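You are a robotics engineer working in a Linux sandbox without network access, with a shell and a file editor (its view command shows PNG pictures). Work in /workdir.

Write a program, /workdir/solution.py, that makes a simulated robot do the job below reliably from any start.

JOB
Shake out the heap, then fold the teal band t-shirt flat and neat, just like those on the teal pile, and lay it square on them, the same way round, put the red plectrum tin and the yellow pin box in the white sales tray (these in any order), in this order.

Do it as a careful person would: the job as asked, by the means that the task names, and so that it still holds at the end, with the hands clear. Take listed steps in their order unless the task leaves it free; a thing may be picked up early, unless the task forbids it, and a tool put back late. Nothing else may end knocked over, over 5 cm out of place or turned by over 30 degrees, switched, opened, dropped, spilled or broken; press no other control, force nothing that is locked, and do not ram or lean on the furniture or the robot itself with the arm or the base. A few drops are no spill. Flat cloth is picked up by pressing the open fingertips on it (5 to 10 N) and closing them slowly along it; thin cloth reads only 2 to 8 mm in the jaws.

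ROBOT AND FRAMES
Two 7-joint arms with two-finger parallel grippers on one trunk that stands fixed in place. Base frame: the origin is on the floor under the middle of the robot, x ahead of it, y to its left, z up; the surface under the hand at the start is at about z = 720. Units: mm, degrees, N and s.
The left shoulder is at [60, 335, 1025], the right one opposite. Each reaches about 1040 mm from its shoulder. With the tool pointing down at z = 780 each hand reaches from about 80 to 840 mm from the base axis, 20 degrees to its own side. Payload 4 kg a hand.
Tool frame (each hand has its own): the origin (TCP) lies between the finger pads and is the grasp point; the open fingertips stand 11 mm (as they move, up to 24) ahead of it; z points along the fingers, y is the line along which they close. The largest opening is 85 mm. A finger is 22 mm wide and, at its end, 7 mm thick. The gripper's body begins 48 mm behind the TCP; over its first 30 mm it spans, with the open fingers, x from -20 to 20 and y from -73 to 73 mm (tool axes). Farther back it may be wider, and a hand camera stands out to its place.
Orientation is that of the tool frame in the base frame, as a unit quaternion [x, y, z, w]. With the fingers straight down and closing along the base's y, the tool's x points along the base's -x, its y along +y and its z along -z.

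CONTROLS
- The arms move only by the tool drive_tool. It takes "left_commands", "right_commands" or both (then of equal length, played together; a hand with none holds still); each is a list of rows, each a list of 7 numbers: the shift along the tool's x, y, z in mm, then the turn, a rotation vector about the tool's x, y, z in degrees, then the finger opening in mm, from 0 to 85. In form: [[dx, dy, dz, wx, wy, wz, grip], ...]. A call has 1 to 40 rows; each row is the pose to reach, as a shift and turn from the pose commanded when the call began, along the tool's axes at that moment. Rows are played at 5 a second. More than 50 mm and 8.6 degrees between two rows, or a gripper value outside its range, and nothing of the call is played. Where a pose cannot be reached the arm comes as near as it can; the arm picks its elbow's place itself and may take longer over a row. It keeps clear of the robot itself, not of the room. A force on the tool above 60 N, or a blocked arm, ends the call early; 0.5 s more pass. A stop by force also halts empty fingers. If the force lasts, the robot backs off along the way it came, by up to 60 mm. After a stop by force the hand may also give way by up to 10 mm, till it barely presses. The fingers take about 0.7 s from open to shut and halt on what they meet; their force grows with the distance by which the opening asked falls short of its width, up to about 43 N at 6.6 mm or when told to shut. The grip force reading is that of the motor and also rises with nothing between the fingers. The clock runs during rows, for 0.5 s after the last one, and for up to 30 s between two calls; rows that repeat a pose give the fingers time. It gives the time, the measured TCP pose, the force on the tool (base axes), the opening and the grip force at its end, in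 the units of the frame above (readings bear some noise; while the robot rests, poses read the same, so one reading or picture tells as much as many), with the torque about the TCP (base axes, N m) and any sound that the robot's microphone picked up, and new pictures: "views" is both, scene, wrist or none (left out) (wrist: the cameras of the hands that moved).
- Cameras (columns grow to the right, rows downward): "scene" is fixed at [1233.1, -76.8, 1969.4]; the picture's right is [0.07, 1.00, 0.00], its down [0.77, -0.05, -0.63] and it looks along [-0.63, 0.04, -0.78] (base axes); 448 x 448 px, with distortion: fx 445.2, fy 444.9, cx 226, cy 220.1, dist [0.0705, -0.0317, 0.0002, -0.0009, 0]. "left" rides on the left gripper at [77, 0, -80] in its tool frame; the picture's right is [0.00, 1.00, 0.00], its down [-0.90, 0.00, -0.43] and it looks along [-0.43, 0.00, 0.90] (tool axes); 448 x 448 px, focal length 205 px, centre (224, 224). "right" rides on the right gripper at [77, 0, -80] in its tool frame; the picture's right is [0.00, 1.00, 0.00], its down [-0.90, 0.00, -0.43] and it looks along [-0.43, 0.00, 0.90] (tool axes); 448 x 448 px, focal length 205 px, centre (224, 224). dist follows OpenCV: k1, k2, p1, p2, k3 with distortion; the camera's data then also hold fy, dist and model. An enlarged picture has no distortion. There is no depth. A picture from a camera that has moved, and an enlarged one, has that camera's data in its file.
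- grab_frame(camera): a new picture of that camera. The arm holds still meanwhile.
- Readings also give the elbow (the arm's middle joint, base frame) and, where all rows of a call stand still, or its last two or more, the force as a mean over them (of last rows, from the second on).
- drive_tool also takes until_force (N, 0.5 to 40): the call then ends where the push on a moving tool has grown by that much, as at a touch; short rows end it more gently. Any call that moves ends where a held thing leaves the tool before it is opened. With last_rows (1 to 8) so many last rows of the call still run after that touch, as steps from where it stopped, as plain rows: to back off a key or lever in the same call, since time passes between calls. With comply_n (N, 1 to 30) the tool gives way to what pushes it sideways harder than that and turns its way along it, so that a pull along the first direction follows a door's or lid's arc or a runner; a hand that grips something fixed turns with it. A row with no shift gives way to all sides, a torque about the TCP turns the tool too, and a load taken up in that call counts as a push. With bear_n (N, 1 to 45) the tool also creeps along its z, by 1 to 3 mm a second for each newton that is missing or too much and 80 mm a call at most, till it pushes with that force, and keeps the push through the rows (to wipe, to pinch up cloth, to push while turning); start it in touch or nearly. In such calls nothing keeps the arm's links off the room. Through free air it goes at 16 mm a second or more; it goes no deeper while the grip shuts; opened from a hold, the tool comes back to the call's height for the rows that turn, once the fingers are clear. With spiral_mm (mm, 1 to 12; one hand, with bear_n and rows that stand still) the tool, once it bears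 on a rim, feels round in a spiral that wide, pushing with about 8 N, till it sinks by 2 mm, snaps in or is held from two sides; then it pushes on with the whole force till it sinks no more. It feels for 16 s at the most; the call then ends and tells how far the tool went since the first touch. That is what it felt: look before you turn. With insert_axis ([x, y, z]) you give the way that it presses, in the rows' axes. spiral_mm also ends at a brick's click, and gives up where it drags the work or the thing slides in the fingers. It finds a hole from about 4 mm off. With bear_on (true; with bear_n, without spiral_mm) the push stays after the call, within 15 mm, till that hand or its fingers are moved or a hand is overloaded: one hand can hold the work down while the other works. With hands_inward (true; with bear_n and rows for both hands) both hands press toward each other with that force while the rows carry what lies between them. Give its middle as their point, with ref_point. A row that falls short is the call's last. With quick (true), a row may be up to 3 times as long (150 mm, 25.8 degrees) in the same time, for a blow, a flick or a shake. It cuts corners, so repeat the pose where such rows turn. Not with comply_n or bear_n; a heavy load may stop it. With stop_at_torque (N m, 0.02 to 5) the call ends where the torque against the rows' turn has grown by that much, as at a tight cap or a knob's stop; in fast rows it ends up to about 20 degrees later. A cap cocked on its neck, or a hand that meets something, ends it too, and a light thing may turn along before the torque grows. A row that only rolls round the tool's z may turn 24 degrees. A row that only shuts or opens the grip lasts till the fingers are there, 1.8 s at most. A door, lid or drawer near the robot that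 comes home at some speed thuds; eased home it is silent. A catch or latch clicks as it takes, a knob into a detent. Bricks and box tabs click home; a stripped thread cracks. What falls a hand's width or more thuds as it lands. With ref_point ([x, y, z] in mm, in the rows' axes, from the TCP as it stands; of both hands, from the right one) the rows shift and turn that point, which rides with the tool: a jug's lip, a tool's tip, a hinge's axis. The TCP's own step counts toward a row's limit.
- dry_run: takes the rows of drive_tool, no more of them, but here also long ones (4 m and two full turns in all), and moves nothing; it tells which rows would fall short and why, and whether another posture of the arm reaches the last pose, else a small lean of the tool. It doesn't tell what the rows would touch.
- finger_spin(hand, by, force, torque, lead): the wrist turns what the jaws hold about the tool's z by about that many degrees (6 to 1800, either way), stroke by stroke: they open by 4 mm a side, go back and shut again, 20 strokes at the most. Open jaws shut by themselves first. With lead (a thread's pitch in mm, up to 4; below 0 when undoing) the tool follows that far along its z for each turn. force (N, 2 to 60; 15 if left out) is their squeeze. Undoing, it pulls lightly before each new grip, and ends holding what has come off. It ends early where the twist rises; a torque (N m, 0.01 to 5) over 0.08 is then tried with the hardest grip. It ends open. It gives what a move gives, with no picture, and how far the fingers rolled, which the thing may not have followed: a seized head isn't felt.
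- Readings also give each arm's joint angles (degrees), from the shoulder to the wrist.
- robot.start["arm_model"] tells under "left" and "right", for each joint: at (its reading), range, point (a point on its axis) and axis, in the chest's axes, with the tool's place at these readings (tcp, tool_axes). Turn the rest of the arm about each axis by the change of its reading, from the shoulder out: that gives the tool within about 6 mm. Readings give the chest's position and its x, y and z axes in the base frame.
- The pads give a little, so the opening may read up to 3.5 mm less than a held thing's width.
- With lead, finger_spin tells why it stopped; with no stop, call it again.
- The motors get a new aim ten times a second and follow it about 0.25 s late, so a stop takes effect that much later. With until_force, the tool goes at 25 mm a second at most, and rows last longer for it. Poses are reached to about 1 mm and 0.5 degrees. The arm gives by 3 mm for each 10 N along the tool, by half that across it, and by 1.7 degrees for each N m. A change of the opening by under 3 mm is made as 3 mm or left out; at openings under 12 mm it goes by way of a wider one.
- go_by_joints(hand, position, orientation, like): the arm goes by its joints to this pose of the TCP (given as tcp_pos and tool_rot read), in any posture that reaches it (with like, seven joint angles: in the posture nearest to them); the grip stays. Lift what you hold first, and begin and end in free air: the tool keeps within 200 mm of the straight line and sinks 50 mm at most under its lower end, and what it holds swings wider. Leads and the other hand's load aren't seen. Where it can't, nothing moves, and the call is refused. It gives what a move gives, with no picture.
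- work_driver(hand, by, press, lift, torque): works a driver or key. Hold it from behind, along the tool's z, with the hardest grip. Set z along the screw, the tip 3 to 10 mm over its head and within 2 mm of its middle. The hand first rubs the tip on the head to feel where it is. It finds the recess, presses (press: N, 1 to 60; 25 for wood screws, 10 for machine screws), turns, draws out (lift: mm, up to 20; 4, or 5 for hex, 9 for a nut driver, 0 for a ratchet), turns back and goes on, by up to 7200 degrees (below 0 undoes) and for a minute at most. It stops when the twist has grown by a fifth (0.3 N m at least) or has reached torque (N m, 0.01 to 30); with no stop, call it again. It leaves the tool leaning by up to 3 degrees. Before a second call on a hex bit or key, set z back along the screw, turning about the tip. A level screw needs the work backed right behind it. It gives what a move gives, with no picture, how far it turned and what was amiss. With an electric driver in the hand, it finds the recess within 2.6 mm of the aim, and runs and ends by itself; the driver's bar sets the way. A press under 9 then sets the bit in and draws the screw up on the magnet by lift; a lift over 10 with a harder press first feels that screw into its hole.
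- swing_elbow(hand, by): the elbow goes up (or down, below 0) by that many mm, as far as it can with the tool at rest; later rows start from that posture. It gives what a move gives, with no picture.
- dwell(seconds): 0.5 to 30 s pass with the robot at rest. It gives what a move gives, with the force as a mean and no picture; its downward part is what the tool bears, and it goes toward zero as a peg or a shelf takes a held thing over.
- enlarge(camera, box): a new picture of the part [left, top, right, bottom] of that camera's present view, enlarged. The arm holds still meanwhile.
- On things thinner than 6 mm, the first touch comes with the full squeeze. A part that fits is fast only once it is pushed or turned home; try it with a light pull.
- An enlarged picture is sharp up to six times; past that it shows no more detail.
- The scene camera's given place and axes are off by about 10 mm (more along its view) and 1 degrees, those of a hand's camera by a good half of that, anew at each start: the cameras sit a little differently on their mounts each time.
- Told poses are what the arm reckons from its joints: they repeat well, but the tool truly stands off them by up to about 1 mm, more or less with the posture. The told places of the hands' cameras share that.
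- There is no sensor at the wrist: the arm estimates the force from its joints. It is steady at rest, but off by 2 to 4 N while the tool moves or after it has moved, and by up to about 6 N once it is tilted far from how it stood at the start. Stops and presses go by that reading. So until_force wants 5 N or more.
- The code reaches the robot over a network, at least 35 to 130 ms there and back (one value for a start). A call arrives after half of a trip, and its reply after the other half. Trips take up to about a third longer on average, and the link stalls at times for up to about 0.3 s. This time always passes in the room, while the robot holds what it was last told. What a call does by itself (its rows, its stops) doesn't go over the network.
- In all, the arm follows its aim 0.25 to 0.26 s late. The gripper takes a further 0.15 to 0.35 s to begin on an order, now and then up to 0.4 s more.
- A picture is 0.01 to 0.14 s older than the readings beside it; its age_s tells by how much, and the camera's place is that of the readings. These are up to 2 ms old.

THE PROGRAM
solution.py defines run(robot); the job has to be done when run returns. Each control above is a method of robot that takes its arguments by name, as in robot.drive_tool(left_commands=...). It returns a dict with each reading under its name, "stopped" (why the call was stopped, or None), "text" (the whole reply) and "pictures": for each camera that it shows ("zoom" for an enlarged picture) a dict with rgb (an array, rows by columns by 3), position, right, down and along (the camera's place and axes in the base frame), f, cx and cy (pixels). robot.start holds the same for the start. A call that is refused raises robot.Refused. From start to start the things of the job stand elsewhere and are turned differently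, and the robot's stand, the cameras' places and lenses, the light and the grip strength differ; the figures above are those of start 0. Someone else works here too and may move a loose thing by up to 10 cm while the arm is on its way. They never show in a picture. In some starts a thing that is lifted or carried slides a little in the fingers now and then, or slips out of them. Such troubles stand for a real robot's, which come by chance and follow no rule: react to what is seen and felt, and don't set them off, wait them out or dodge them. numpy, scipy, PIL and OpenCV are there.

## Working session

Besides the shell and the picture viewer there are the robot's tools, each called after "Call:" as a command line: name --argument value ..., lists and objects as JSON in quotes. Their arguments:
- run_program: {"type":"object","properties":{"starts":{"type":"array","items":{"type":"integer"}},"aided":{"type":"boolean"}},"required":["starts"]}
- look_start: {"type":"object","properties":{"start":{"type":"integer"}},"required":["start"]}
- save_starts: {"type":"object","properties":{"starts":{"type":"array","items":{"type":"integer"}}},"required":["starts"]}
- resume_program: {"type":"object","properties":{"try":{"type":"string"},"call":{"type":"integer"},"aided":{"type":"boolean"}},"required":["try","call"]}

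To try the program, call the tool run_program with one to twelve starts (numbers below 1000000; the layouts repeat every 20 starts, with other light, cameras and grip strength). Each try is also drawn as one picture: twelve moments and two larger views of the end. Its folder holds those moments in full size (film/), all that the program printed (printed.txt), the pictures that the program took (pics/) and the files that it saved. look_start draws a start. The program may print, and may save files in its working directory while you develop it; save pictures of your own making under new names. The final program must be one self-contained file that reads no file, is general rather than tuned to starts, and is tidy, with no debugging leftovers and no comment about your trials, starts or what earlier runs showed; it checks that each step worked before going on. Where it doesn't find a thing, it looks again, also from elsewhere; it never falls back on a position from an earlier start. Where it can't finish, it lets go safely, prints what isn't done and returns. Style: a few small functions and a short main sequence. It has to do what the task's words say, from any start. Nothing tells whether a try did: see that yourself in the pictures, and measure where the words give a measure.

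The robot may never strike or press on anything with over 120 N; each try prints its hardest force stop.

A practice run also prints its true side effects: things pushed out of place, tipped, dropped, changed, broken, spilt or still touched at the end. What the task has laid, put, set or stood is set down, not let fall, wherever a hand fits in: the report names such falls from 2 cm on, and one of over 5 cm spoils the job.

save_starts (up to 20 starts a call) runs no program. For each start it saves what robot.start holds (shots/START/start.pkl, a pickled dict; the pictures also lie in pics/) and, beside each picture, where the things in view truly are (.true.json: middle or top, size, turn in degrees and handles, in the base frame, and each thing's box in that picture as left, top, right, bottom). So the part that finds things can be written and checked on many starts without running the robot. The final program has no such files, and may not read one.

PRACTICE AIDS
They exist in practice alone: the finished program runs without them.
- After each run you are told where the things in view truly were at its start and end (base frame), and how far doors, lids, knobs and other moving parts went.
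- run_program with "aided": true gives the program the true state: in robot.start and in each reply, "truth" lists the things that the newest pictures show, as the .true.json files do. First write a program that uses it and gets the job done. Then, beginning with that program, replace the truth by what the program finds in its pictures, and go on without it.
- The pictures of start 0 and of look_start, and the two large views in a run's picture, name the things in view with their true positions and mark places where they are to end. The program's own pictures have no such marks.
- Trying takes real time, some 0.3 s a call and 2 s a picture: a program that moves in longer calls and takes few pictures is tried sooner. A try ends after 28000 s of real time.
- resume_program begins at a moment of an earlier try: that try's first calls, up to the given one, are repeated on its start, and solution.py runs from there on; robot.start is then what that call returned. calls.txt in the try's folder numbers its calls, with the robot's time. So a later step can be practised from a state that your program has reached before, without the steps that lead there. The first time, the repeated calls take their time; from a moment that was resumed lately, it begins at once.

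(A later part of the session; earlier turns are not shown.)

```bash
cd /workdir; cat dev/vision.py; cat dev/survey1.py; cat dev/t2.py; cat dev/e4.py; cat dev/fake.py; cat dev/vis.py; cat dev/mont.py
```

```text
# ---------------------------------------------------------------- pictures

CAMERA_IN_TOOL = np.array([77.0, 0.0, -80.0])
CAMERA_AXES_IN_TOOL = np.array([[0, 1, 0], [-0.9026, 0, -0.4305], [-0.4305, 0, 0.9026]])
CELL = 2.0


class View:
    """A picture with its camera. The mount's error (shift in mm, turn in degrees, tool axes) is taken out."""

    def __init__(self, picture, hand=None, tool=None, mount=np.zeros(6)):
        self.picture, self.rgb, self.hand, self.tool = picture, picture["rgb"], hand, tool
        self.focal, self.middle = picture["f"], np.array([picture["cx"], picture["cy"]]) - 0.5
        self.correct(mount)

    def correct(self, mount):
        self.origin = np.array(self.picture["position"], float)
        self.axes = np.array([self.picture[k] for k in ("right", "down", "along")], float)
        if self.tool is not None:
            self.origin = self.origin + self.tool.apply(mount[:3])
            self.axes = Rotation.from_rotvec(self.tool.apply(mount[3:]), degrees=True).apply(self.axes)

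    def pixels(self, points):
        seen = (points - self.origin) @ self.axes.T
        return self.middle + self.focal * seen[..., :2] / np.maximum(seen[..., 2:], 1e-3)

    def rays(self, pixels):
        flat = (np.asarray(pixels, float) - self.middle) / self.focal
        return np.concatenate([flat, np.ones_like(flat[..., :1])], axis=-1) @ self.axes

    def on_level(self, pixels, z):
        rays = self.rays(pixels)
        return self.origin[:2] + rays[..., :2] * (z - self.origin[2]) / rays[..., 2:]

    def from_above(self, grid, z):
        """The picture laid on the grid at height z, and where it is neither cut off nor hidden by the fingers."""
        points = np.dstack([grid.points, np.full(grid.points.shape[:2], z)]).astype(np.float32)
        pixels = self.pixels(points).astype(np.float32)
        shown = ((pixels > 0) & (pixels < np.array(self.rgb.shape[1::-1]) - 1)).all(axis=-1)
        if self.tool is not None:
            right, down, along = np.moveaxis((points - self.origin) @ self.tool.apply(CAMERA_AXES_IN_TOOL).T, -1, 0)
            shown &= (down < 0.1 * along) | ((np.abs(right) < 0.25 * along) & (down < 0.6 * along))
        return cv2.remap(self.rgb, pixels, None, cv2.INTER_LINEAR), shown


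class Grid:
    """A square of level cells; rows run along ahead, columns to its left."""

    def __init__(self, middle, half, ahead=(1.0, 0.0), cell=CELL):
        self.cell, self.axes = cell, np.array([ahead, leftward(ahead)], float)
        self.corner = np.asarray(middle, float)[:2] - half * self.axes.sum(axis=0)
        self.points = self.place(np.moveaxis(np.indices((int(2 * half / cell),) * 2), 0, -1))

    def place(self, cells):
        return self.corner + np.asarray(cells) * self.cell @ self.axes

    def cells(self, places):
        return (np.asarray(places) - self.corner) @ self.axes.T / self.cell


def channels(rgb):
    return np.moveaxis(cv2.GaussianBlur(rgb, (3, 3), 0.7).astype(np.float32), -1, 0)


def is_teal(rgb):
    r, g, b = channels(rgb)
    return (g - r > 0.1 * (g + r) + 3) & (b < 1.3 * g) & (b > 0.6 * g)


def is_wood(rgb):
    r, g, b = channels(rgb)
    return (r - b > 0.12 * (r + b)) & (r > 0.95 * g) & (g > 0.52 * r) & (b > 0.22 * r) & (r > 45)


def disc(radius):
    return cv2.getStructuringElement(cv2.MORPH_ELLIPSE, (2 * int(radius) + 1,) * 2)


def morph(mask, how, radius):
    return cv2.morphologyEx(mask.astype(np.uint8), how, disc(radius)) > 0


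def blobs(mask, least):
    """The connected parts with at least so many cells, holes filled, the largest first."""
    count, labels, stats, _ = cv2.connectedComponentsWithStats(mask.astype(np.uint8))
    order = [i for i in np.argsort(-stats[:, cv2.CC_STAT_AREA]) if i and stats[i, cv2.CC_STAT_AREA] >= least]
    return [ndimage.binary_fill_holes(labels == i) for i in order]


class Eyes:
    """Aims the hand cameras and takes their pictures."""

    def __init__(self, arms):
        self.arms, self.mount = arms, {h: np.zeros(6) for h in HANDS}

    def view(self, hand, picture):
        return View(picture, hand, Rotation.from_quat(self.arms.reading[hand + "_tool_rot"]), self.mount[hand])

    def whole(self, hand):
        return self.view(hand, self.arms.robot.grab_frame(camera=hand)["pictures"][hand])

    def close_up(self, hand, target, radius):
        tool = Rotation.from_quat(self.arms.reading[hand + "_tool_rot"])
        rim = np.array([target + at(radius * heading(a), 0) for a in range(0, 360, 30)])
        seen = tool.inv().apply(rim - self.arms.place(hand)) - CAMERA_IN_TOOL
        seen = seen @ CAMERA_AXES_IN_TOOL.T
        lens = self.arms.lens[hand]
        pixels = lens["middle"] + lens["focal"] * seen[:, :2] / np.maximum(seen[:, 2:], 1)
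        side = int(np.clip(np.ptp(pixels, axis=0).max(), lens["size"] / 6, lens["size"]))
        corner = np.clip((pixels.min(axis=0) + pixels.max(axis=0) - side) / 2, 0, lens["size"] - side).astype(int)
        reply = self.arms.robot.enlarge(camera=hand, box=[*corner.tolist(), *(corner + side).tolist()])
        return self.view(hand, reply["pictures"]["zoom"])

    def aim(self, hand, target, offset, yaw):
        """The pose with the camera at target + offset, or as near as the arm gets, looking at target."""
        camera = target + np.asarray(offset, float)
        inward = -at(self.arms.outward(hand, camera), 0)
        for back in sorted(range(-200, 500, 10), key=abs):
            sight = unit(target - camera - back * inward)
            lean = unit(sight[:2]) * np.degrees(np.arccos(-sight[2])) - 7 * heading(yaw)
            place = camera + back * inward - tool_rotation(yaw, lean).apply(CAMERA_IN_TOOL)
            if self.arms.reaches(hand, place, lean):
                return Pose(place, yaw, lean, 85)
        raise Trouble(f"the {hand} camera cannot be aimed at {target.round()}")


def teal_things(views, table):
    """Rough places of the heap (teal with bare table round it) and the pile (teal with a board round it)."""
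    grid, found = Grid((300, -100), 1100, cell=6), {"heap": [], "pile": []}
    for view in views:
        rgb, shown = view.from_above(grid, table + 55)
        wood = is_wood(rgb)
        for blob in blobs(morph(is_teal(rgb) & shown, cv2.MORPH_CLOSE, 1), 9000 / 36):
            ring = morph(blob, cv2.MORPH_DILATE, 6) & ~morph(blob, cv2.MORPH_DILATE, 1) & shown
            around = morph(blob, cv2.MORPH_DILATE, 25) & ~blob & shown
            r, g, b = rgb[blob].T.astype(float)
            printed = np.mean((np.maximum(r, g) < 0.6 * np.median(g)) & (g < 1.3 * r + 5)) > 0.04
            if wood[around].mean() > 0.3:
                kind = "pile" if printed and wood[ring].mean() < 0.6 else "heap" if wood[ring].mean() > 0.5 else None
                if kind:
                    found[kind].append(grid.points[blob].mean(axis=0))
    return {kind: np.median(places, axis=0) for kind, places in found.items() if places}
import pickle, json, glob
exec(open('dev/motion.py').read()+open('dev/vision.py').read()+open('dev/survey1.py').read())
for i in range(20):
    s=pickle.load(open(f'shots/{i}/start.pkl','rb'))
    th=[t for c in ['scene','left','right'] for t in json.load(open(f'shots/{i}/pics/000_{c}.true.json'))['things']]
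    tr={'heap':[t['centre'] for t in th if t['name']=='teal band t-shirt'][:1],'pile':[t['centre'] for t in th if t['name']=='folded teal t-shirt'][:1]}
    V=[View(s['pictures'][h],h,Rotation.from_quat(s[h+'_tool_rot'])) for h in HANDS]+[View(s['pictures']['scene'])]
    print(i,[{k:((v-tr[k][0][:2]).round().tolist() if tr[k] else v.round().tolist()) for k,v in teal_things(vs,720).items()} for vs in ([V[0]],[V[1]],[V[2]])])
TABLE = 720.0; CELL = 2.0
def project(pic, pts):
    d = pts - pic["position"]; z = np.maximum(d @ pic["along"], 1e-3)
    return pic["cx"] + pic["f"] * (d @ pic["right"]) / z, pic["cy"] + pic["f"] * (d @ pic["down"]) / z
def ortho(pic, centre, half=400, z=TABLE + 4):
    g = np.arange(-half, half, CELL)
    X, Y = np.meshgrid(centre[0] + g, centre[1] + g, indexing="ij")
    u, v = project(pic, np.dstack([X, Y, np.full_like(X, z)]))
    return cv2.remap(pic["rgb"], (u - .5).astype("f4"), (v - .5).astype("f4"), cv2.INTER_LINEAR), X, Y
def teal(rgb):
    r, g, b = np.moveaxis(cv2.GaussianBlur(rgb, (3, 3), 0).astype(float), -1, 0)
    return (g > 1.25 * r + 6) & (g > 0.75 * b)
def look_pose(A, h, c):
    xy = c + [-10, SIDE[h] * 170]
    return Pose(at(xy, 1150), SIDE[h] * 180, np.array([5, -SIDE[h] * 14.0]), 85)
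def look(A, c):
    goals = {}
    for h in HANDS:
        p = A.place(h); goals[h] = [look_pose(A, h, c)]
        if A.grip[h] == 0:
            lean = A.pose(h).lean
            goals[h] = [Pose(p + [0, 0, 1 + 2 * i], None, lean, 45) for i in range(4)] + [Pose(p + [0, 0, 90], None, lean, 45)] + goals[h]
    n = max(map(len, goals.values()))
    A.move({h: [Pose()] * (n - len(g)) + g for h, g in goals.items()})
    masks = []
    for h in HANDS:
        r = A.robot.grab_frame(camera=h)
        rgb, X, Y = ortho(r["pictures"][h], c); masks.append(teal(rgb))
        A.robot.enlarge(camera=h, box=[94, 10, 354, 270])
    m = masks[0] | masks[1]
    return truth(r), np.column_stack([X[m], Y[m]])
def inward(t, pts, k):
    q = np.array(t["own_corners"][k][:2]); near = pts[np.linalg.norm(pts - q, axis=1) < 50]
    d = unit((near.mean(0) if len(near) else np.array(t["centre"][:2])) - q)
    return q + 18 * d, d
def park(A, h):
    xy = A.shoulder[h][:2] + [380, SIDE[h] * 120]
    return Pose(at(xy, 1100), SIDE[h] * 180, None, 85)
def pinch(A, spots, width=45, force=7):
    goals = {}
    for h, (q, d) in spots.items():
        yaw = A.easy_yaw(h, q, leftward(d)); way = -heading(yaw)
        lean = A.least_lean(h, at(q, 745), way, most=50)
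        if lean is None:
            yaw = A.easy_yaw(h, q); lean = A.least_lean(h, at(q, 745), -heading(yaw), most=60)
        goals[h] = [Pose(at(q, 830), yaw, lean, width), Pose(at(q, 748), yaw, lean, width)]
    A.move({h: goals.get(h, [park(A, h)]) for h in HANDS})
    P = {h: A.pose(h) for h in spots}
    A.play({h: [Pose(p.place, p.yaw, p.lean, g) for g in (width, width, width * .66, width * .33, 0)] for h, p in P.items()}, bear_n=force)
def drag_lay(A, h, a, b, L):
    p = A.place(h); yaw = SIDE[h] * 180; top = TABLE + L + 40; d = unit(b - a)
    mid = at(a + d * 60, top)
    A.move({h: [Pose(at(p, p[2] + 120), step=60), Pose(mid, yaw, step=80), Pose(), Pose()], OTHER[h]: [park(A, OTHER[h])]})
    A.robot.enlarge(camera="scene", box=[60, 100, 388, 428])
    A.move({h: [Pose(at(a + d * 60, TABLE + L * .85), step=60), Pose(at(b, 765), step=60)]})
def spread_lay(A, c, D, depth):
    P = lambda h, x, z, step=70: Pose(at(c + [x, SIDE[h] * D / 2], z), SIDE[h] * 180, np.array([0, -SIDE[h] * 15.]), step=step)
    A.move({h: [Pose(A.place(h) + [0, 0, 100], step=50), P(h, depth * .3, TABLE + depth + 50), Pose(), Pose()] for h in HANDS})
    A.robot.enlarge(camera="scene", box=[60, 100, 388, 428])
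    A.move({h: [P(h, depth * .45, TABLE + depth + 10), P(h, depth * .3, TABLE + depth * .75, 60), P(h, -depth * .45, 760, 60)] for h in HANDS})
def run(robot):
    robot = Spy(robot); A = Arms(robot)
    t = truth(robot.start); c = np.array(t["centre"][:2])
    b = np.array(truth(robot.start, "black merch board")["centre"])
    W = np.array([c[0] + 60, (c[1] + b[1]) / 2 + 10])
    variant = int(robot.start["pictures"]["scene"]["rgb"].sum()) % 2
    log("variant", variant, W)
    A.move({"left": [Pose(at(c + [0, 20], 900), 180, None, 50), Pose(at(c + [0, 20], 805))] + [Pose(at(c + [0, 20], 804 - i), grip=0) for i in range(5)], "right": [park(A, "right")]})
    drag_lay(A, "left", W + [0, -130], W + [0, 170], 290)
    t, pts = look(A, W); oc = np.array(t["own_corners"])
    k = int(np.argmin(oc[:, 1])); log("corner", k)
    pinch(A, {"right": inward(t, pts, k)})
    drag_lay(A, "right", W + [-40, 260], W + [-40, -230], 540)
    t, pts = look(A, W); oc = np.array(t["own_corners"])
    k2 = int(np.argmax(oc[:, 1])); log("corner", k2)
    s = {"right": inward(t, pts, k), "left": inward(t, pts, k2)}
    pinch(A, s); D = np.linalg.norm(s["left"][0] - s["right"][0]); log("D", D)
    spread_lay(A, W, D, 330)
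    for it in range(2):
        t, pts = look(A, W + [30, 0]); oc = np.array(t["own_corners"])
        pair = sorted([(2, 3), (0, 1)][(variant + it) % 2], key=lambda k: -oc[k][1])
        s = {h: inward(t, pts, k) for h, k in zip(HANDS, pair)}
        D = np.linalg.norm(s["left"][0] - s["right"][0]); log("pair", pair, "D", D)
        pinch(A, s)
        spread_lay(A, W + [90, 0], max(D, 255 if pair[0] < 2 else 420), 440)
    look(A, W + [90, 0])
"""Kinematic stand-in for the robot: checks row limits only."""
import pickle, json, numpy as np
from scipy.spatial.transform import Rotation as R
class Fake:
    class Refused(Exception): pass
    def __init__(s, n):
        s.start = pickle.load(open(f'/workdir/shots/{n}/start.pkl', 'rb'))
        th = []
        for c in ['scene', 'left', 'right']: th += json.load(open(f'/workdir/shots/{n}/pics/000_{c}.true.json'))['things']
        s.start['truth'] = th; s.st = dict(s.start); s.st['text'] = ''; s.t = 0
    def drive_tool(s, views=None, quick=False, **kw):
        for h in ('left', 'right'):
            rows = kw.get(h + '_commands')
            if not rows: continue
            assert len(rows) <= 40
            p0 = np.array(s.st[h + '_tcp_pos']); r0 = R.from_quat(s.st[h + '_tool_rot']); pp, rp = np.zeros(3), R.identity(); q7 = s.st[h + '_joint angles'][6]
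            sh = np.array([60, 335 if h == 'left' else -335]); az = lambda p: np.degrees(np.arctan2(p[1] - sh[1], p[0] - sh[0]))
            for row in rows:
                p, r = np.array(row[:3]), R.from_rotvec(row[3:6], degrees=True)
                k = 3 if quick else 1
                assert np.linalg.norm(p - pp) <= 50 * k and np.degrees((rp.inv() * r).magnitude()) <= 8.6 * k, (h, np.linalg.norm(p - pp), np.degrees((rp.inv() * r).magnitude()))
                q7 += (1 if h == 'left' else -1) * ((rp.inv() * r).as_rotvec(degrees=True)[2] + az(p0 + r0.apply(p)) - az(p0 + r0.apply(pp)))
                pp, rp = p, r
            s.st[h + '_tcp_pos'] = (p0 + r0.apply(pp)).round(1).tolist(); s.st[h + '_tool_rot'] = (r0 * rp).as_quat().tolist(); s.st[h + '_opening'] = max(rows[-1][6], 3.0)
            s.st[h + '_joint angles'] = [0] * 6 + [q7]; n = len(rows)
        s.t += 0.2 * n + 0.6; s.st['time_s'] = round(s.t, 1)
        return dict(s.st, pictures={})
    def pic(s, h):
        r = R.from_quat(s.st[h + '_tool_rot']); p = dict(s.start['pictures'][h])
        if h != 'scene':
            p.update(position=np.array(s.st[h + '_tcp_pos']) + r.apply([77, 0, -80]), right=r.apply([0, 1, 0]), down=r.apply([-.9026, 0, -.4305]), along=r.apply([-.4305, 0, .9026]))
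        return p
    def grab_frame(s, camera): return dict(s.st, pictures={camera: s.pic(camera) if camera != 'scene' else s.start['pictures']['scene']})
    def enlarge(s, camera, box): return dict(s.st, pictures={'zoom': s.pic(camera) if camera != 'scene' else s.start['pictures']['scene']})
import sys, glob, pickle, numpy as np, cv2
def project(pic, pts):
    d = pts - pic["position"]; z = np.maximum(d @ pic["along"], 1e-3)
    return pic["cx"] + pic["f"] * (d @ pic["right"]) / z, pic["cy"] + pic["f"] * (d @ pic["down"]) / z
def top(pic, c, half=330, cell=1.5, z=724):
    g = np.arange(half, -half, -cell)
    X, Y = np.meshgrid(c[0] + g, c[1] + g, indexing="ij")
    u, v = project(pic, np.dstack([X, Y, np.full_like(X, z)]))
    return cv2.remap(pic["rgb"], (u - .5).astype("f4"), (v - .5).astype("f4"), cv2.INTER_CUBIC)
def tile(f, cell=1.5, half=330):
    p, t = pickle.load(open(f, 'rb')); c = t['centre']
    im = top(p, c, half, cell).copy()
    for k, q in enumerate(t['own_corners'] + [t['neck']]):
        px = (int((c[1] + half - q[1]) / cell), int((c[0] + half - q[0]) / cell))
        cv2.circle(im, px, 2, (255, 0, 255), -1); cv2.putText(im, '0123n'[k], (px[0] + 4, px[1]), 0, .5, (255, 255, 0), 1)
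    cv2.putText(im, f.replace('runs/', '') + f" {t['lies_open']}", (3, 12), 0, .4, (255, 255, 255), 1)
    return im
def grid(ims, cols, out):
    while len(ims) % cols: ims.append(np.zeros_like(ims[0]))
    cv2.imwrite(out, np.vstack([np.hstack(ims[i:i + cols]) for i in range(0, len(ims), cols)])[..., ::-1])
if __name__ == '__main__':
    grid([tile(f, float(sys.argv[3])) for f in sys.argv[4:]], int(sys.argv[2]), sys.argv[1])
import sys, numpy as np
from PIL import Image, ImageDraw
def mont(files, out, cols=4, size=448):
    rows=(len(files)+cols-1)//cols
    M=Image.new('RGB',(cols*size,rows*size))
    for i,f in enumerate(files):
        im=Image.open(f).convert('RGB'); 
        if im.size!=(size,size): 
            k=size/max(im.size); im=im.resize((int(im.size[0]*k),int(im.size[1]*k)),Image.LANCZOS)
        ImageDraw.Draw(im).text((3,3),f.replace('runs/','').replace('/pics',''),fill=(255,255,0))
        M.paste(im,((i%cols)*size,(i//cols)*size))
    M.save(out)
if __name__=='__main__':
    mont(sys.argv[4:],sys.argv[1],int(sys.argv[2]),int(sys.argv[3]))
```

```bash
cd /workdir; python3 dev/vis.py v/a.png 5 2.2 $(for s in 0 6 8 10 11 12; do for k in 007 017 027 037 047; do ls runs/005_start$s/pic$k.pkl; done; done) ; ls runs/005_start0; cat runs/005_start0/log.txt | cut -c1-260 | head -60; cat shots/0/pics/000_scene.true.json | head -c 3500
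```

```text
calls.txt
film
film.png
log.txt
pic003.pkl
pic006.pkl
pic007.pkl
pic008.pkl
pic009.pkl
pic013.pkl
pic016.pkl
pic017.pkl
pic018.pkl
pic019.pkl
pic023.pkl
pic026.pkl
pic027.pkl
pic028.pkl
pic029.pkl
pic033.pkl
pic036.pkl
pic037.pkl
pic038.pkl
pic039.pkl
pic043.pkl
pic046.pkl
pic047.pkl
pic048.pkl
pic049.pkl
pics
printed.txt
solution.py
variant 0 [556.  -21.5]
#1 t=4.8 real=19 n=16 l [496.3, 402.6, 800.1] F[0.7, 1.0, 0.3] o=4.4 q=[-2, 37, 11, 107, -12, 37, 20] r [436.7, -453.9, 1100.3] F[-0.3, -0.7, 0.3] o=85.2 q=[-13, 8, 7, 88, -1, 80, 20]
#2 t=7.8 real=43 n=11 l [555.4, -93.2, 1048.0] F[-0.5, -0.8, -1.5] o=4.4 q=[43, 49, 10, 32, -8, 95, -38] r [436.9, -454.3, 1100.3] F[0.1, -1.8, -0.2] o=85.2 q=[-13, 8, 7, 88, -1, 80, 20]
#3 enlarge scene [[610.0, -103.0, 857.0], [580.0, -97.0, 915.0], [545.0, -10.0, 785.0], [619.0, -115.0, 757.0]] [490.0, -93.0, 780.0] 0.12 1048.0
#4 t=10.1 real=63 n=8 l [556.5, 148.3, 764.6] F[-1.6, -0.7, 0.6] o=4.4 q=[24, 48, 6, 89, -7, 43, -14]
#5 t=12.5 real=75 n=8 l [545.7, 148.6, 1150.4] F[-0.7, 0.7, -0.9] o=84.8 q=[16, 22, 6, 61, -14, 89, -12] r [544.5, -190.0, 1147.6] F[0.5, -0.5, -0.8] o=85.2 q=[6, 20, -3, 65, -12, 87, -9]
#6 grab_frame left [[622.0, 4.0, 722.0], [570.0, 63.0, 722.0], [532.0, 36.0, 721.0], [603.0, -116.0, 728.0]] [475.0, -73.0, 740.0] 0.28 785.0
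#7 enlarge left [[622.0, 4.0, 722.0], [570.0, 63.0, 722.0], [532.0, 36.0, 721.0], [603.0, -116.0, 728.0]] [475.0, -73.0, 740.0] 0.28 785.0
#8 grab_frame right [[622.0, 4.0, 722.0], [570.0, 63.0, 722.0], [532.0, 36.0, 721.0], [603.0, -116.0, 728.0]] [475.0, -73.0, 740.0] 0.28 785.0
#9 enlarge right [[622.0, 4.0, 722.0], [570.0, 63.0, 722.0], [532.0, 36.0, 721.0], [603.0, -116.0, 728.0]] [475.0, -73.0, 740.0] 0.28 785.0
corner 3
#10 t=15.5 real=90 n=5 l [439.6, 454.9, 1097.7] F[-0.9, -0.6, -0.1] o=84.8 q=[-6, 9, 16, 88, -3, 80, 22] r [595.6, -96.7, 750.2] F[0.1, -0.9, -0.2] o=45.2 q=[35, 56, 23, 76, -25, 52, -70]
#11 t=23.0 real=172 n=5 r [597.1, -95.5, 746.1] F[1.1, -0.3, 6.8] o=4.4 q=[35, 57, 22, 76, -25, 51, -70]
#12 t=26.6 real=213 n=11 l [440.4, 455.3, 1100.2] F[-1.6, 0.6, -0.8] o=84.8 q=[-5, 9, 16, 87, -3, 80, 21] r [517.3, 179.7, 1290.9] F[-0.6, 0.1, -0.2] o=4.4 q=[53, 29, 12, 35, -9, 77, -45]
#13 enlarge scene [[500.0, 171.0, 944.0], [509.0, 237.0, 789.0], [481.0, 182.0, 822.0], [543.0, 180.0, 1288.0]] [554.0, 178.0, 1053.0] 0.12 1292.0
#14 t=30.5 real=250 n=12 r [519.4, -251.4, 767.7] F[0.5, -1.2, -0.7] o=4.0 q=[17, 43, 11, 103, -12, 35, 1]
#15 t=33.5 real=263 n=8 l [546.5, 149.4, 1149.7] F[-1.2, 0.0, -0.7] o=84.8 q=[17, 22, 7, 62, -15, 89, -12] r [547.4, -192.5, 1149.1] F[-0.6, -0.1, 0.5] o=85.2 q=[15, 20, 12, 65, -18, 88, -5]
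#16 grab_frame left [[487.0, 14.0, 729.0], [526.0, 207.0, 725.0], [507.0, 81.0, 721.0], [543.0, -271.0, 727.0]] [512.0, -96.0, 722.0] 0.49 753.0
#17 enlarge left [[487.0, 14.0, 729.0], [526.0, 207.0, 725.0], [507.0, 81.0, 721.0], [543.0, -271.0, 727.0]] [512.0, -96.0, 722.0] 0.49 753.0
#18 grab_frame right [[487.0, 14.0, 729.0], [526.0, 207.0, 725.0], [507.0, 81.0, 721.0], [543.0, -271.0, 727.0]] [512.0, -96.0, 722.0] 0.49 753.0
#19 enlarge right [[487.0, 14.0, 729.0], [526.0, 207.0, 725.0], [507.0, 81.0, 721.0], [543.0, -271.0, 727.0]] [512.0, -96.0, 722.0] 0.49 753.0
corner 1
#20 t=36.3 real=278 n=5 l [518.6, 189.1, 748.0] F[-1.2, -0.9, -1.1] o=44.8 q=[28, 46, 16, 100, -21, 36, -63] r [530.1, -258.3, 748.5] F[0.0, -1.3, 1.0] o=45.2 q=[20, 46, 18, 101, -22, 36, -31]
#21 t=44.5 real=360 n=5 l [520.1, 188.4, 745.7] F[-0.5, -1.4, 8.0] o=2.4 q=[27, 47, 16, 100, -21, 35, -62] r [530.4, -259.9, 743.9] F[-1.6, -2.4, 5.4] o=4.0 q=[20, 47, 18, 101, -22, 35, -31]
D 449.9615084404224
#22 t=47.1 real=388 n=9 l [656.3, 201.6, 1094.3] F[-0.9, 0.3, -0.6] o=2.4 q=[5, 40, 0, 41, -15, 95, -6] r [654.2, -244.9, 1096.9] F[0.7, -0.2, -1.3] o=4.0 q=[3, 38, 8, 45, -21, 94, 1]
#23 enlarge scene [[670.0, 0.0, 867.0], [672.0, 198.0, 1081.0], [607.0, 70.0, 780.0], [672.0, -243.0, 1082.0]] [643.0, -161.0, 880.0] 0.21 1099.0
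#24 t=49.8 real=414 n=9 l [406.0, 205.1, 761.1] F[-1.0, 0.5, -0.2] o=2.4 q=[-2, 38, -12, 125, -25, 17, 16] r [406.7, -245.8, 761.2] F[0.8, 0.4, 0.5] o=4.0 q=[-4, 37, -6, 126, -35, 20, 32]
#25 t=52.6 real=436 n=9 l [575.5, 147.9, 1149.8] F[0.6, -0.3, -1.3] o=85.2 q=[10, 27, -6, 54, -10, 91, -15] r [576.9, -190.5, 1149.3] F[0.5, -0.3, 0.6] o=85.2 q=[10, 25, 6, 57, -16, 91, -6]
#26 grab_frame left [[593.0, 2.0, 731.0], [408.0, 215.0, 740.0], [666.0, 74.0, 723.0], [407.0, -272.0, 734.0]] [572.0, -163.0, 723.0] 0.61 754.0
#27 enlarge left [[593.0, 2.0, 731.0], [408.0, 215.0, 740.0], [666.0, 74.0, 723.0], [407.0, -272.0, 734.0]] [572.0, -163.0, 723.0] 0.61 754.0
#28 grab_frame right [[593.0, 2.0, 731.0], [408.0, 215.0, 740.0], [666.0, 74.0, 723.0], [407.0, -272.0, 734.0]] [572.0, -163.0, 723.0] 0.61 754.0
#29 enlarge right [[593.0, 2.0, 731.0], [408.0, 215.0, 740.0], [666.0, 74.0, 723.0], [407.0, -272.0, 734.0]] [572.0, -163.0, 723.0] 0.61 754.0
pair [2, 3] D 406.45493431033333
#30 t=55.0 real=444 n=5 l [652.2, 64.6, 749.6] F[0.3, 1.0, -0.8] o=45.2 q=[26, 63, 4, 57, -5, 60, -46] r [402.7, -254.0, 746.8] F[-0.3, -0.6, 0.3] o=45.2 q=[21, 38, 12, 126, -24, 18, -59]
#31 t=62.6 real=528 n=5 l [652.4, 64.8, 745.6] F[-1.9, -0.4, 7.2] o=4.8 q=[26, 63, 4, 57, -4, 59, -46] r [403.6, -253.4, 746.4] F[-0.9, 0.7, 6.9] o=4.4 q=[21, 38, 12, 126, -25, 18, -58]
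#32 t=65.8 real=573 n=12 l [779.0, 189.3, 1205.6] F[0.7, -3.3, -0.7] o=3.6 q=[1, 39, -8, 32, -13, 75, -6] r [779.5, -228.7, 1204.8] F[-0.2, 1.5, -0.4] o=4.0 q=[2, 38, 5, 33, -23, 77, 1]
#33 enlarge scene [[751.0, -192.0, 875.0], [772.0, 114.0, 861.0], [800.0, 189.0, 1210.0], [800.0, -226.0, 1204.0]] [824.0, -51.0, 1164.0] 0.21 1211.0
#34 t=69.2 real=604 n=13 l [448.7, 189.2, 759.6] F[-1.8, -4.5, -0.5] o=3.6 q=[-1, 41, -14, 117, -16, 21, 6] r [447.5, -232.7, 761.1] F[0.9, 3.5, 0.0] o=4.0 q=[-2, 40, -5, 118, -30, 24, 24]
#35 t=72.2 real=619 n=8 l [576.5, 149.3, 1148.8] F[-1.1, 0.5, -0.2] o=84.8 q=[6, 28, -12, 53, -6, 91, -17] r [576.3, -190.6, 1149.1] F[0.3, -1.4, 0.3] o=85.2 q=[10, 25, 4, 57, -15, 90, -7]
#36 grab_frame left [[674.0, -211.0, 722.0], [719.0, 104.0, 730.0], [461.0, 207.0, 747.0], [406.0, -252.0, 736.0]] [486.0, -26.0, 726.0] 0.72 749.0
#37 enlarge left [[674.0, -211.0, 722.0], [719.0, 104.0, 730.0], [461.0, 207.0, 747.0], [406.0, -252.0, 736.0]] [486.0, -26.0, 726.0] 0.72 749.0
#38 grab_frame right [[674.0, -211.0, 722.0], [719.0, 104.0, 730.0], [461.0, 207.0, 747.0], [406.0, -252.0, 736.0]] [486.0, -26.0, 726.0] 0.72 749.0
#39 enlarge right [[674.0, -211.0, 722.0], [719.0, 104.0, 730.0], [461.0, 207.0, 747.0], [406.0, -252.0, 736.0]] [486.0, -26.0, 726.0] 0.72 749.0
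pair [1, 0] D 291.11040921631377
#40 t=74.2 real=626 n=5 l [708.1, 92.7, 753.6] F[-0.8, 0.1, 2.7] o=44.8 q=[21, 69, 2, 42, -2, 69, -55] r [668.1, -194.5, 751.1] F[-0.3, -1.1, 2.2] o=45.2 q=[21, 60, 20, 65, -20, 57, -62]
#41 t=86.2 real=731 n=5 l [706.6, 91.9, 745.0] F[-1.7, -0.5, 6.7] o=4.0 q=[20, 70, 2, 42, -3, 68, -55] r [666.9, -194.1, 745.5] F[-0.6, 0.3, 6.9] o=3.6 q=[21, 61, 19, 66, -20, 56, -61]
#42 t=89.5 real=756 n=10 l [778.8, 121.6, 1203.3] F[0.1, 0.0, -1.1] o=3.6 q=[6, 40, -12, 32, -8, 72, -12] r [780.3, -166.7, 1203.7] F[0.1, -1.0, -0.4] o=3.6 q=[6, 40, 2, 32, -20, 75, -6]
#43 enlarge scene [[806.0, -160.0, 1194.0], [800.0, 118.0, 1201.0], [846.0, 131.0, 843.0], [851.0, -166.0, 847.0]] [778.0, -39.0, 777.0] 0.13 1202.0
#44 t=92.9 real=781 n=13 l [447.0, 121.6, 759.3] F[-0.3, -2.6, -0.1] o=3.6 q=[7, 42, -15, 114, -12, 20, -8] r [445.0, -169.9, 761.6] F[1.3, 2.3, 0.2] o=3.6 q=[7, 40, -7, 117, -27, 23, 13]
#45 t=95.9 real=795 n=9 l [636.4, 147.2, 1150.1] F[-1.2, 0.9, -0.9] o=84.8 q=[6, 37, -15, 38, -3, 95, -17] r [636.3, -190.4, 1150.3] F[-0.8, -1.4, -0.9] o=84.8 q=[7, 34, 1, 43, -14, 94, -8]
#46 grab_frame left [[459.0, -159.0, 749.0], [459.0, 91.0, 738.0], [725.0, 186.0, 723.0], [729.0, -208.0, 739.0]] [795.0, -65.0, 722.0] 0.84 758.0
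#47 enlarge left [[459.0, -159.0, 749.0], [459.0, 91.0, 738.0], [725.0, 186.0, 723.0], [729.0, -208.0, 739.0]] [795.0, -65.0, 722.0] 0.84 758.0
#48 grab_frame right [[459.0, -159.0, 749.0], [459.0, 91.0, 738.0], [725.0, 186.0, 723.0], [729.0, -208.0, 739.0]] [795.0, -65.0, 722.0] 0.84 758.0
#49 enlarge right [[459.0, -159.0, 749.0], [459.0, 91.0, 738.0], [725.0, 186.0, 723.0], [729.0, -208.0, 739.0]] [795.0, -65.0, 722.0] 0.84 758.0
{"time_s": 0.0, "things": [{"name": "teal band t-shirt", "centre": [496.0, 383.0, 751.0], "corners": [[605.0, 420.0, 723.0], [484.0, 494.0, 722.0], [421.0, 317.0, 727.0], [520.0, 280.0, 731.0]], "top_z": 826.0, "own_corners": [[521.0, 320.0, 722.0], [497.0, 374.0, 721.0], [577.0, 446.0, 721.0], [444.0, 307.0, 721.0]], "lies_open": 0.2, "neck": [472.0, 482.0, 722.0], "box": [314, 261, 384, 322]}, {"name": "red plectrum tin", "centre": [440.0, -403.0, 758.0], "size": [42.0, 42.0, 20.0], "yaw": -90.0, "tilt": 0, "foot_top_z": [748.0, 768.0], "box": [92, 275, 107, 289]}, {"name": "tray", "top": [446.0, -507.0, 752.0], "size": [124.0, 69.0], "yaw": -90.0}, {"name": "yellow pin box", "centre": [443.0, -335.0, 759.0], "size": [34.0, 46.0, 22.0], "yaw": -90.0, "tilt": 0, "foot_top_z": [748.0, 770.0], "box": [114, 274, 128, 290]}, {"name": "folded teal t-shirt", "centre": [610.0, -447.0, 800.0], "size": [189.0, 229.0, 21.0], "yaw": -90.0, "tilt": 0, "foot_top_z": [790.0, 810.0], "box": [32, 292, 107, 368]}, {"name": "folded teal t-shirt", "centre": [617.0, -441.0, 779.0], "size": [189.0, 229.0, 21.0], "yaw": -89.0, "tilt": 0, "foot_top_z": [766.0, 791.0], "box": [37, 296, 109, 371]}, {"name": "folded teal t-shirt", "centre": [610.0, -450.0, 758.0], "size": [189.0, 229.0, 21.0], "yaw": -92.0, "tilt": 0, "foot_top_z": [746.0, 770.0], "box": [36, 300, 110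, 372]}, {"name": "black merch board", "centre": [564.0, -446.0, 734.0], "size": [270.0, 320.0, 28.0], "yaw": -90.0, "tilt": 0, "foot_top_z": [720.0, 748.0], "box": [19, 274, 132, 380]}, {"name": "white sales tray", "centre": [446.0, -507.0, 756.0], "size": [130.0, 75.0, 16.0], "yaw": -90.0, "tilt": 0, "foot_top_z": [748.0, 764.0], "box": [41, 274, 88, 298]}, {"name": "blue lead plug", "centre": [670.0, 247.0, 727.0], "size": [14.0, 14.0, 34.0], "yaw": -178.0, "tilt": 90, "foot_top_z": [720.0, 734.0], "box": [300, 341, 325, 347]}, {"name": "blue lead plug", "centre": [740.0, 247.0, 727.0], "size": [14.0, 14.0, 34.0], "yaw": -1.0, "tilt": 90, "foot_top_z": [720.0, 734.0], "box": [304, 365, 331, 370]}, {"name": "blue jack lead", "centre": [706.0, 400.0, 724.0], "corners": [[740.0, 273.0, 727.0], [731.0, 501.0, 723.0], [681.0, 499.0, 723.0], [670.0, 273.0, 727.0]], "top_z": 727.0, "box": [325, 335, 411, 372]}, {"name": "red lead plug", "centre": [820.0, 247.0, 727.0], "size": [14.0, 14.0, 34.0], "yaw": -1.0, "tilt": 90, "foot_top_z": [720.0, 734.0], "box": [309, 394, 337, 400]}]}ls: cannot access 'runs/005_start11/pic047.pkl': No such file or directory
ls: cannot access 'runs/005_start12/pic027.pkl': No such file or directory
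ls: cannot access 'runs/005_start12/pic037.pkl': No such file or directory
ls: cannot access 'runs/005_start12/pic047.pkl': No such file or directory
```

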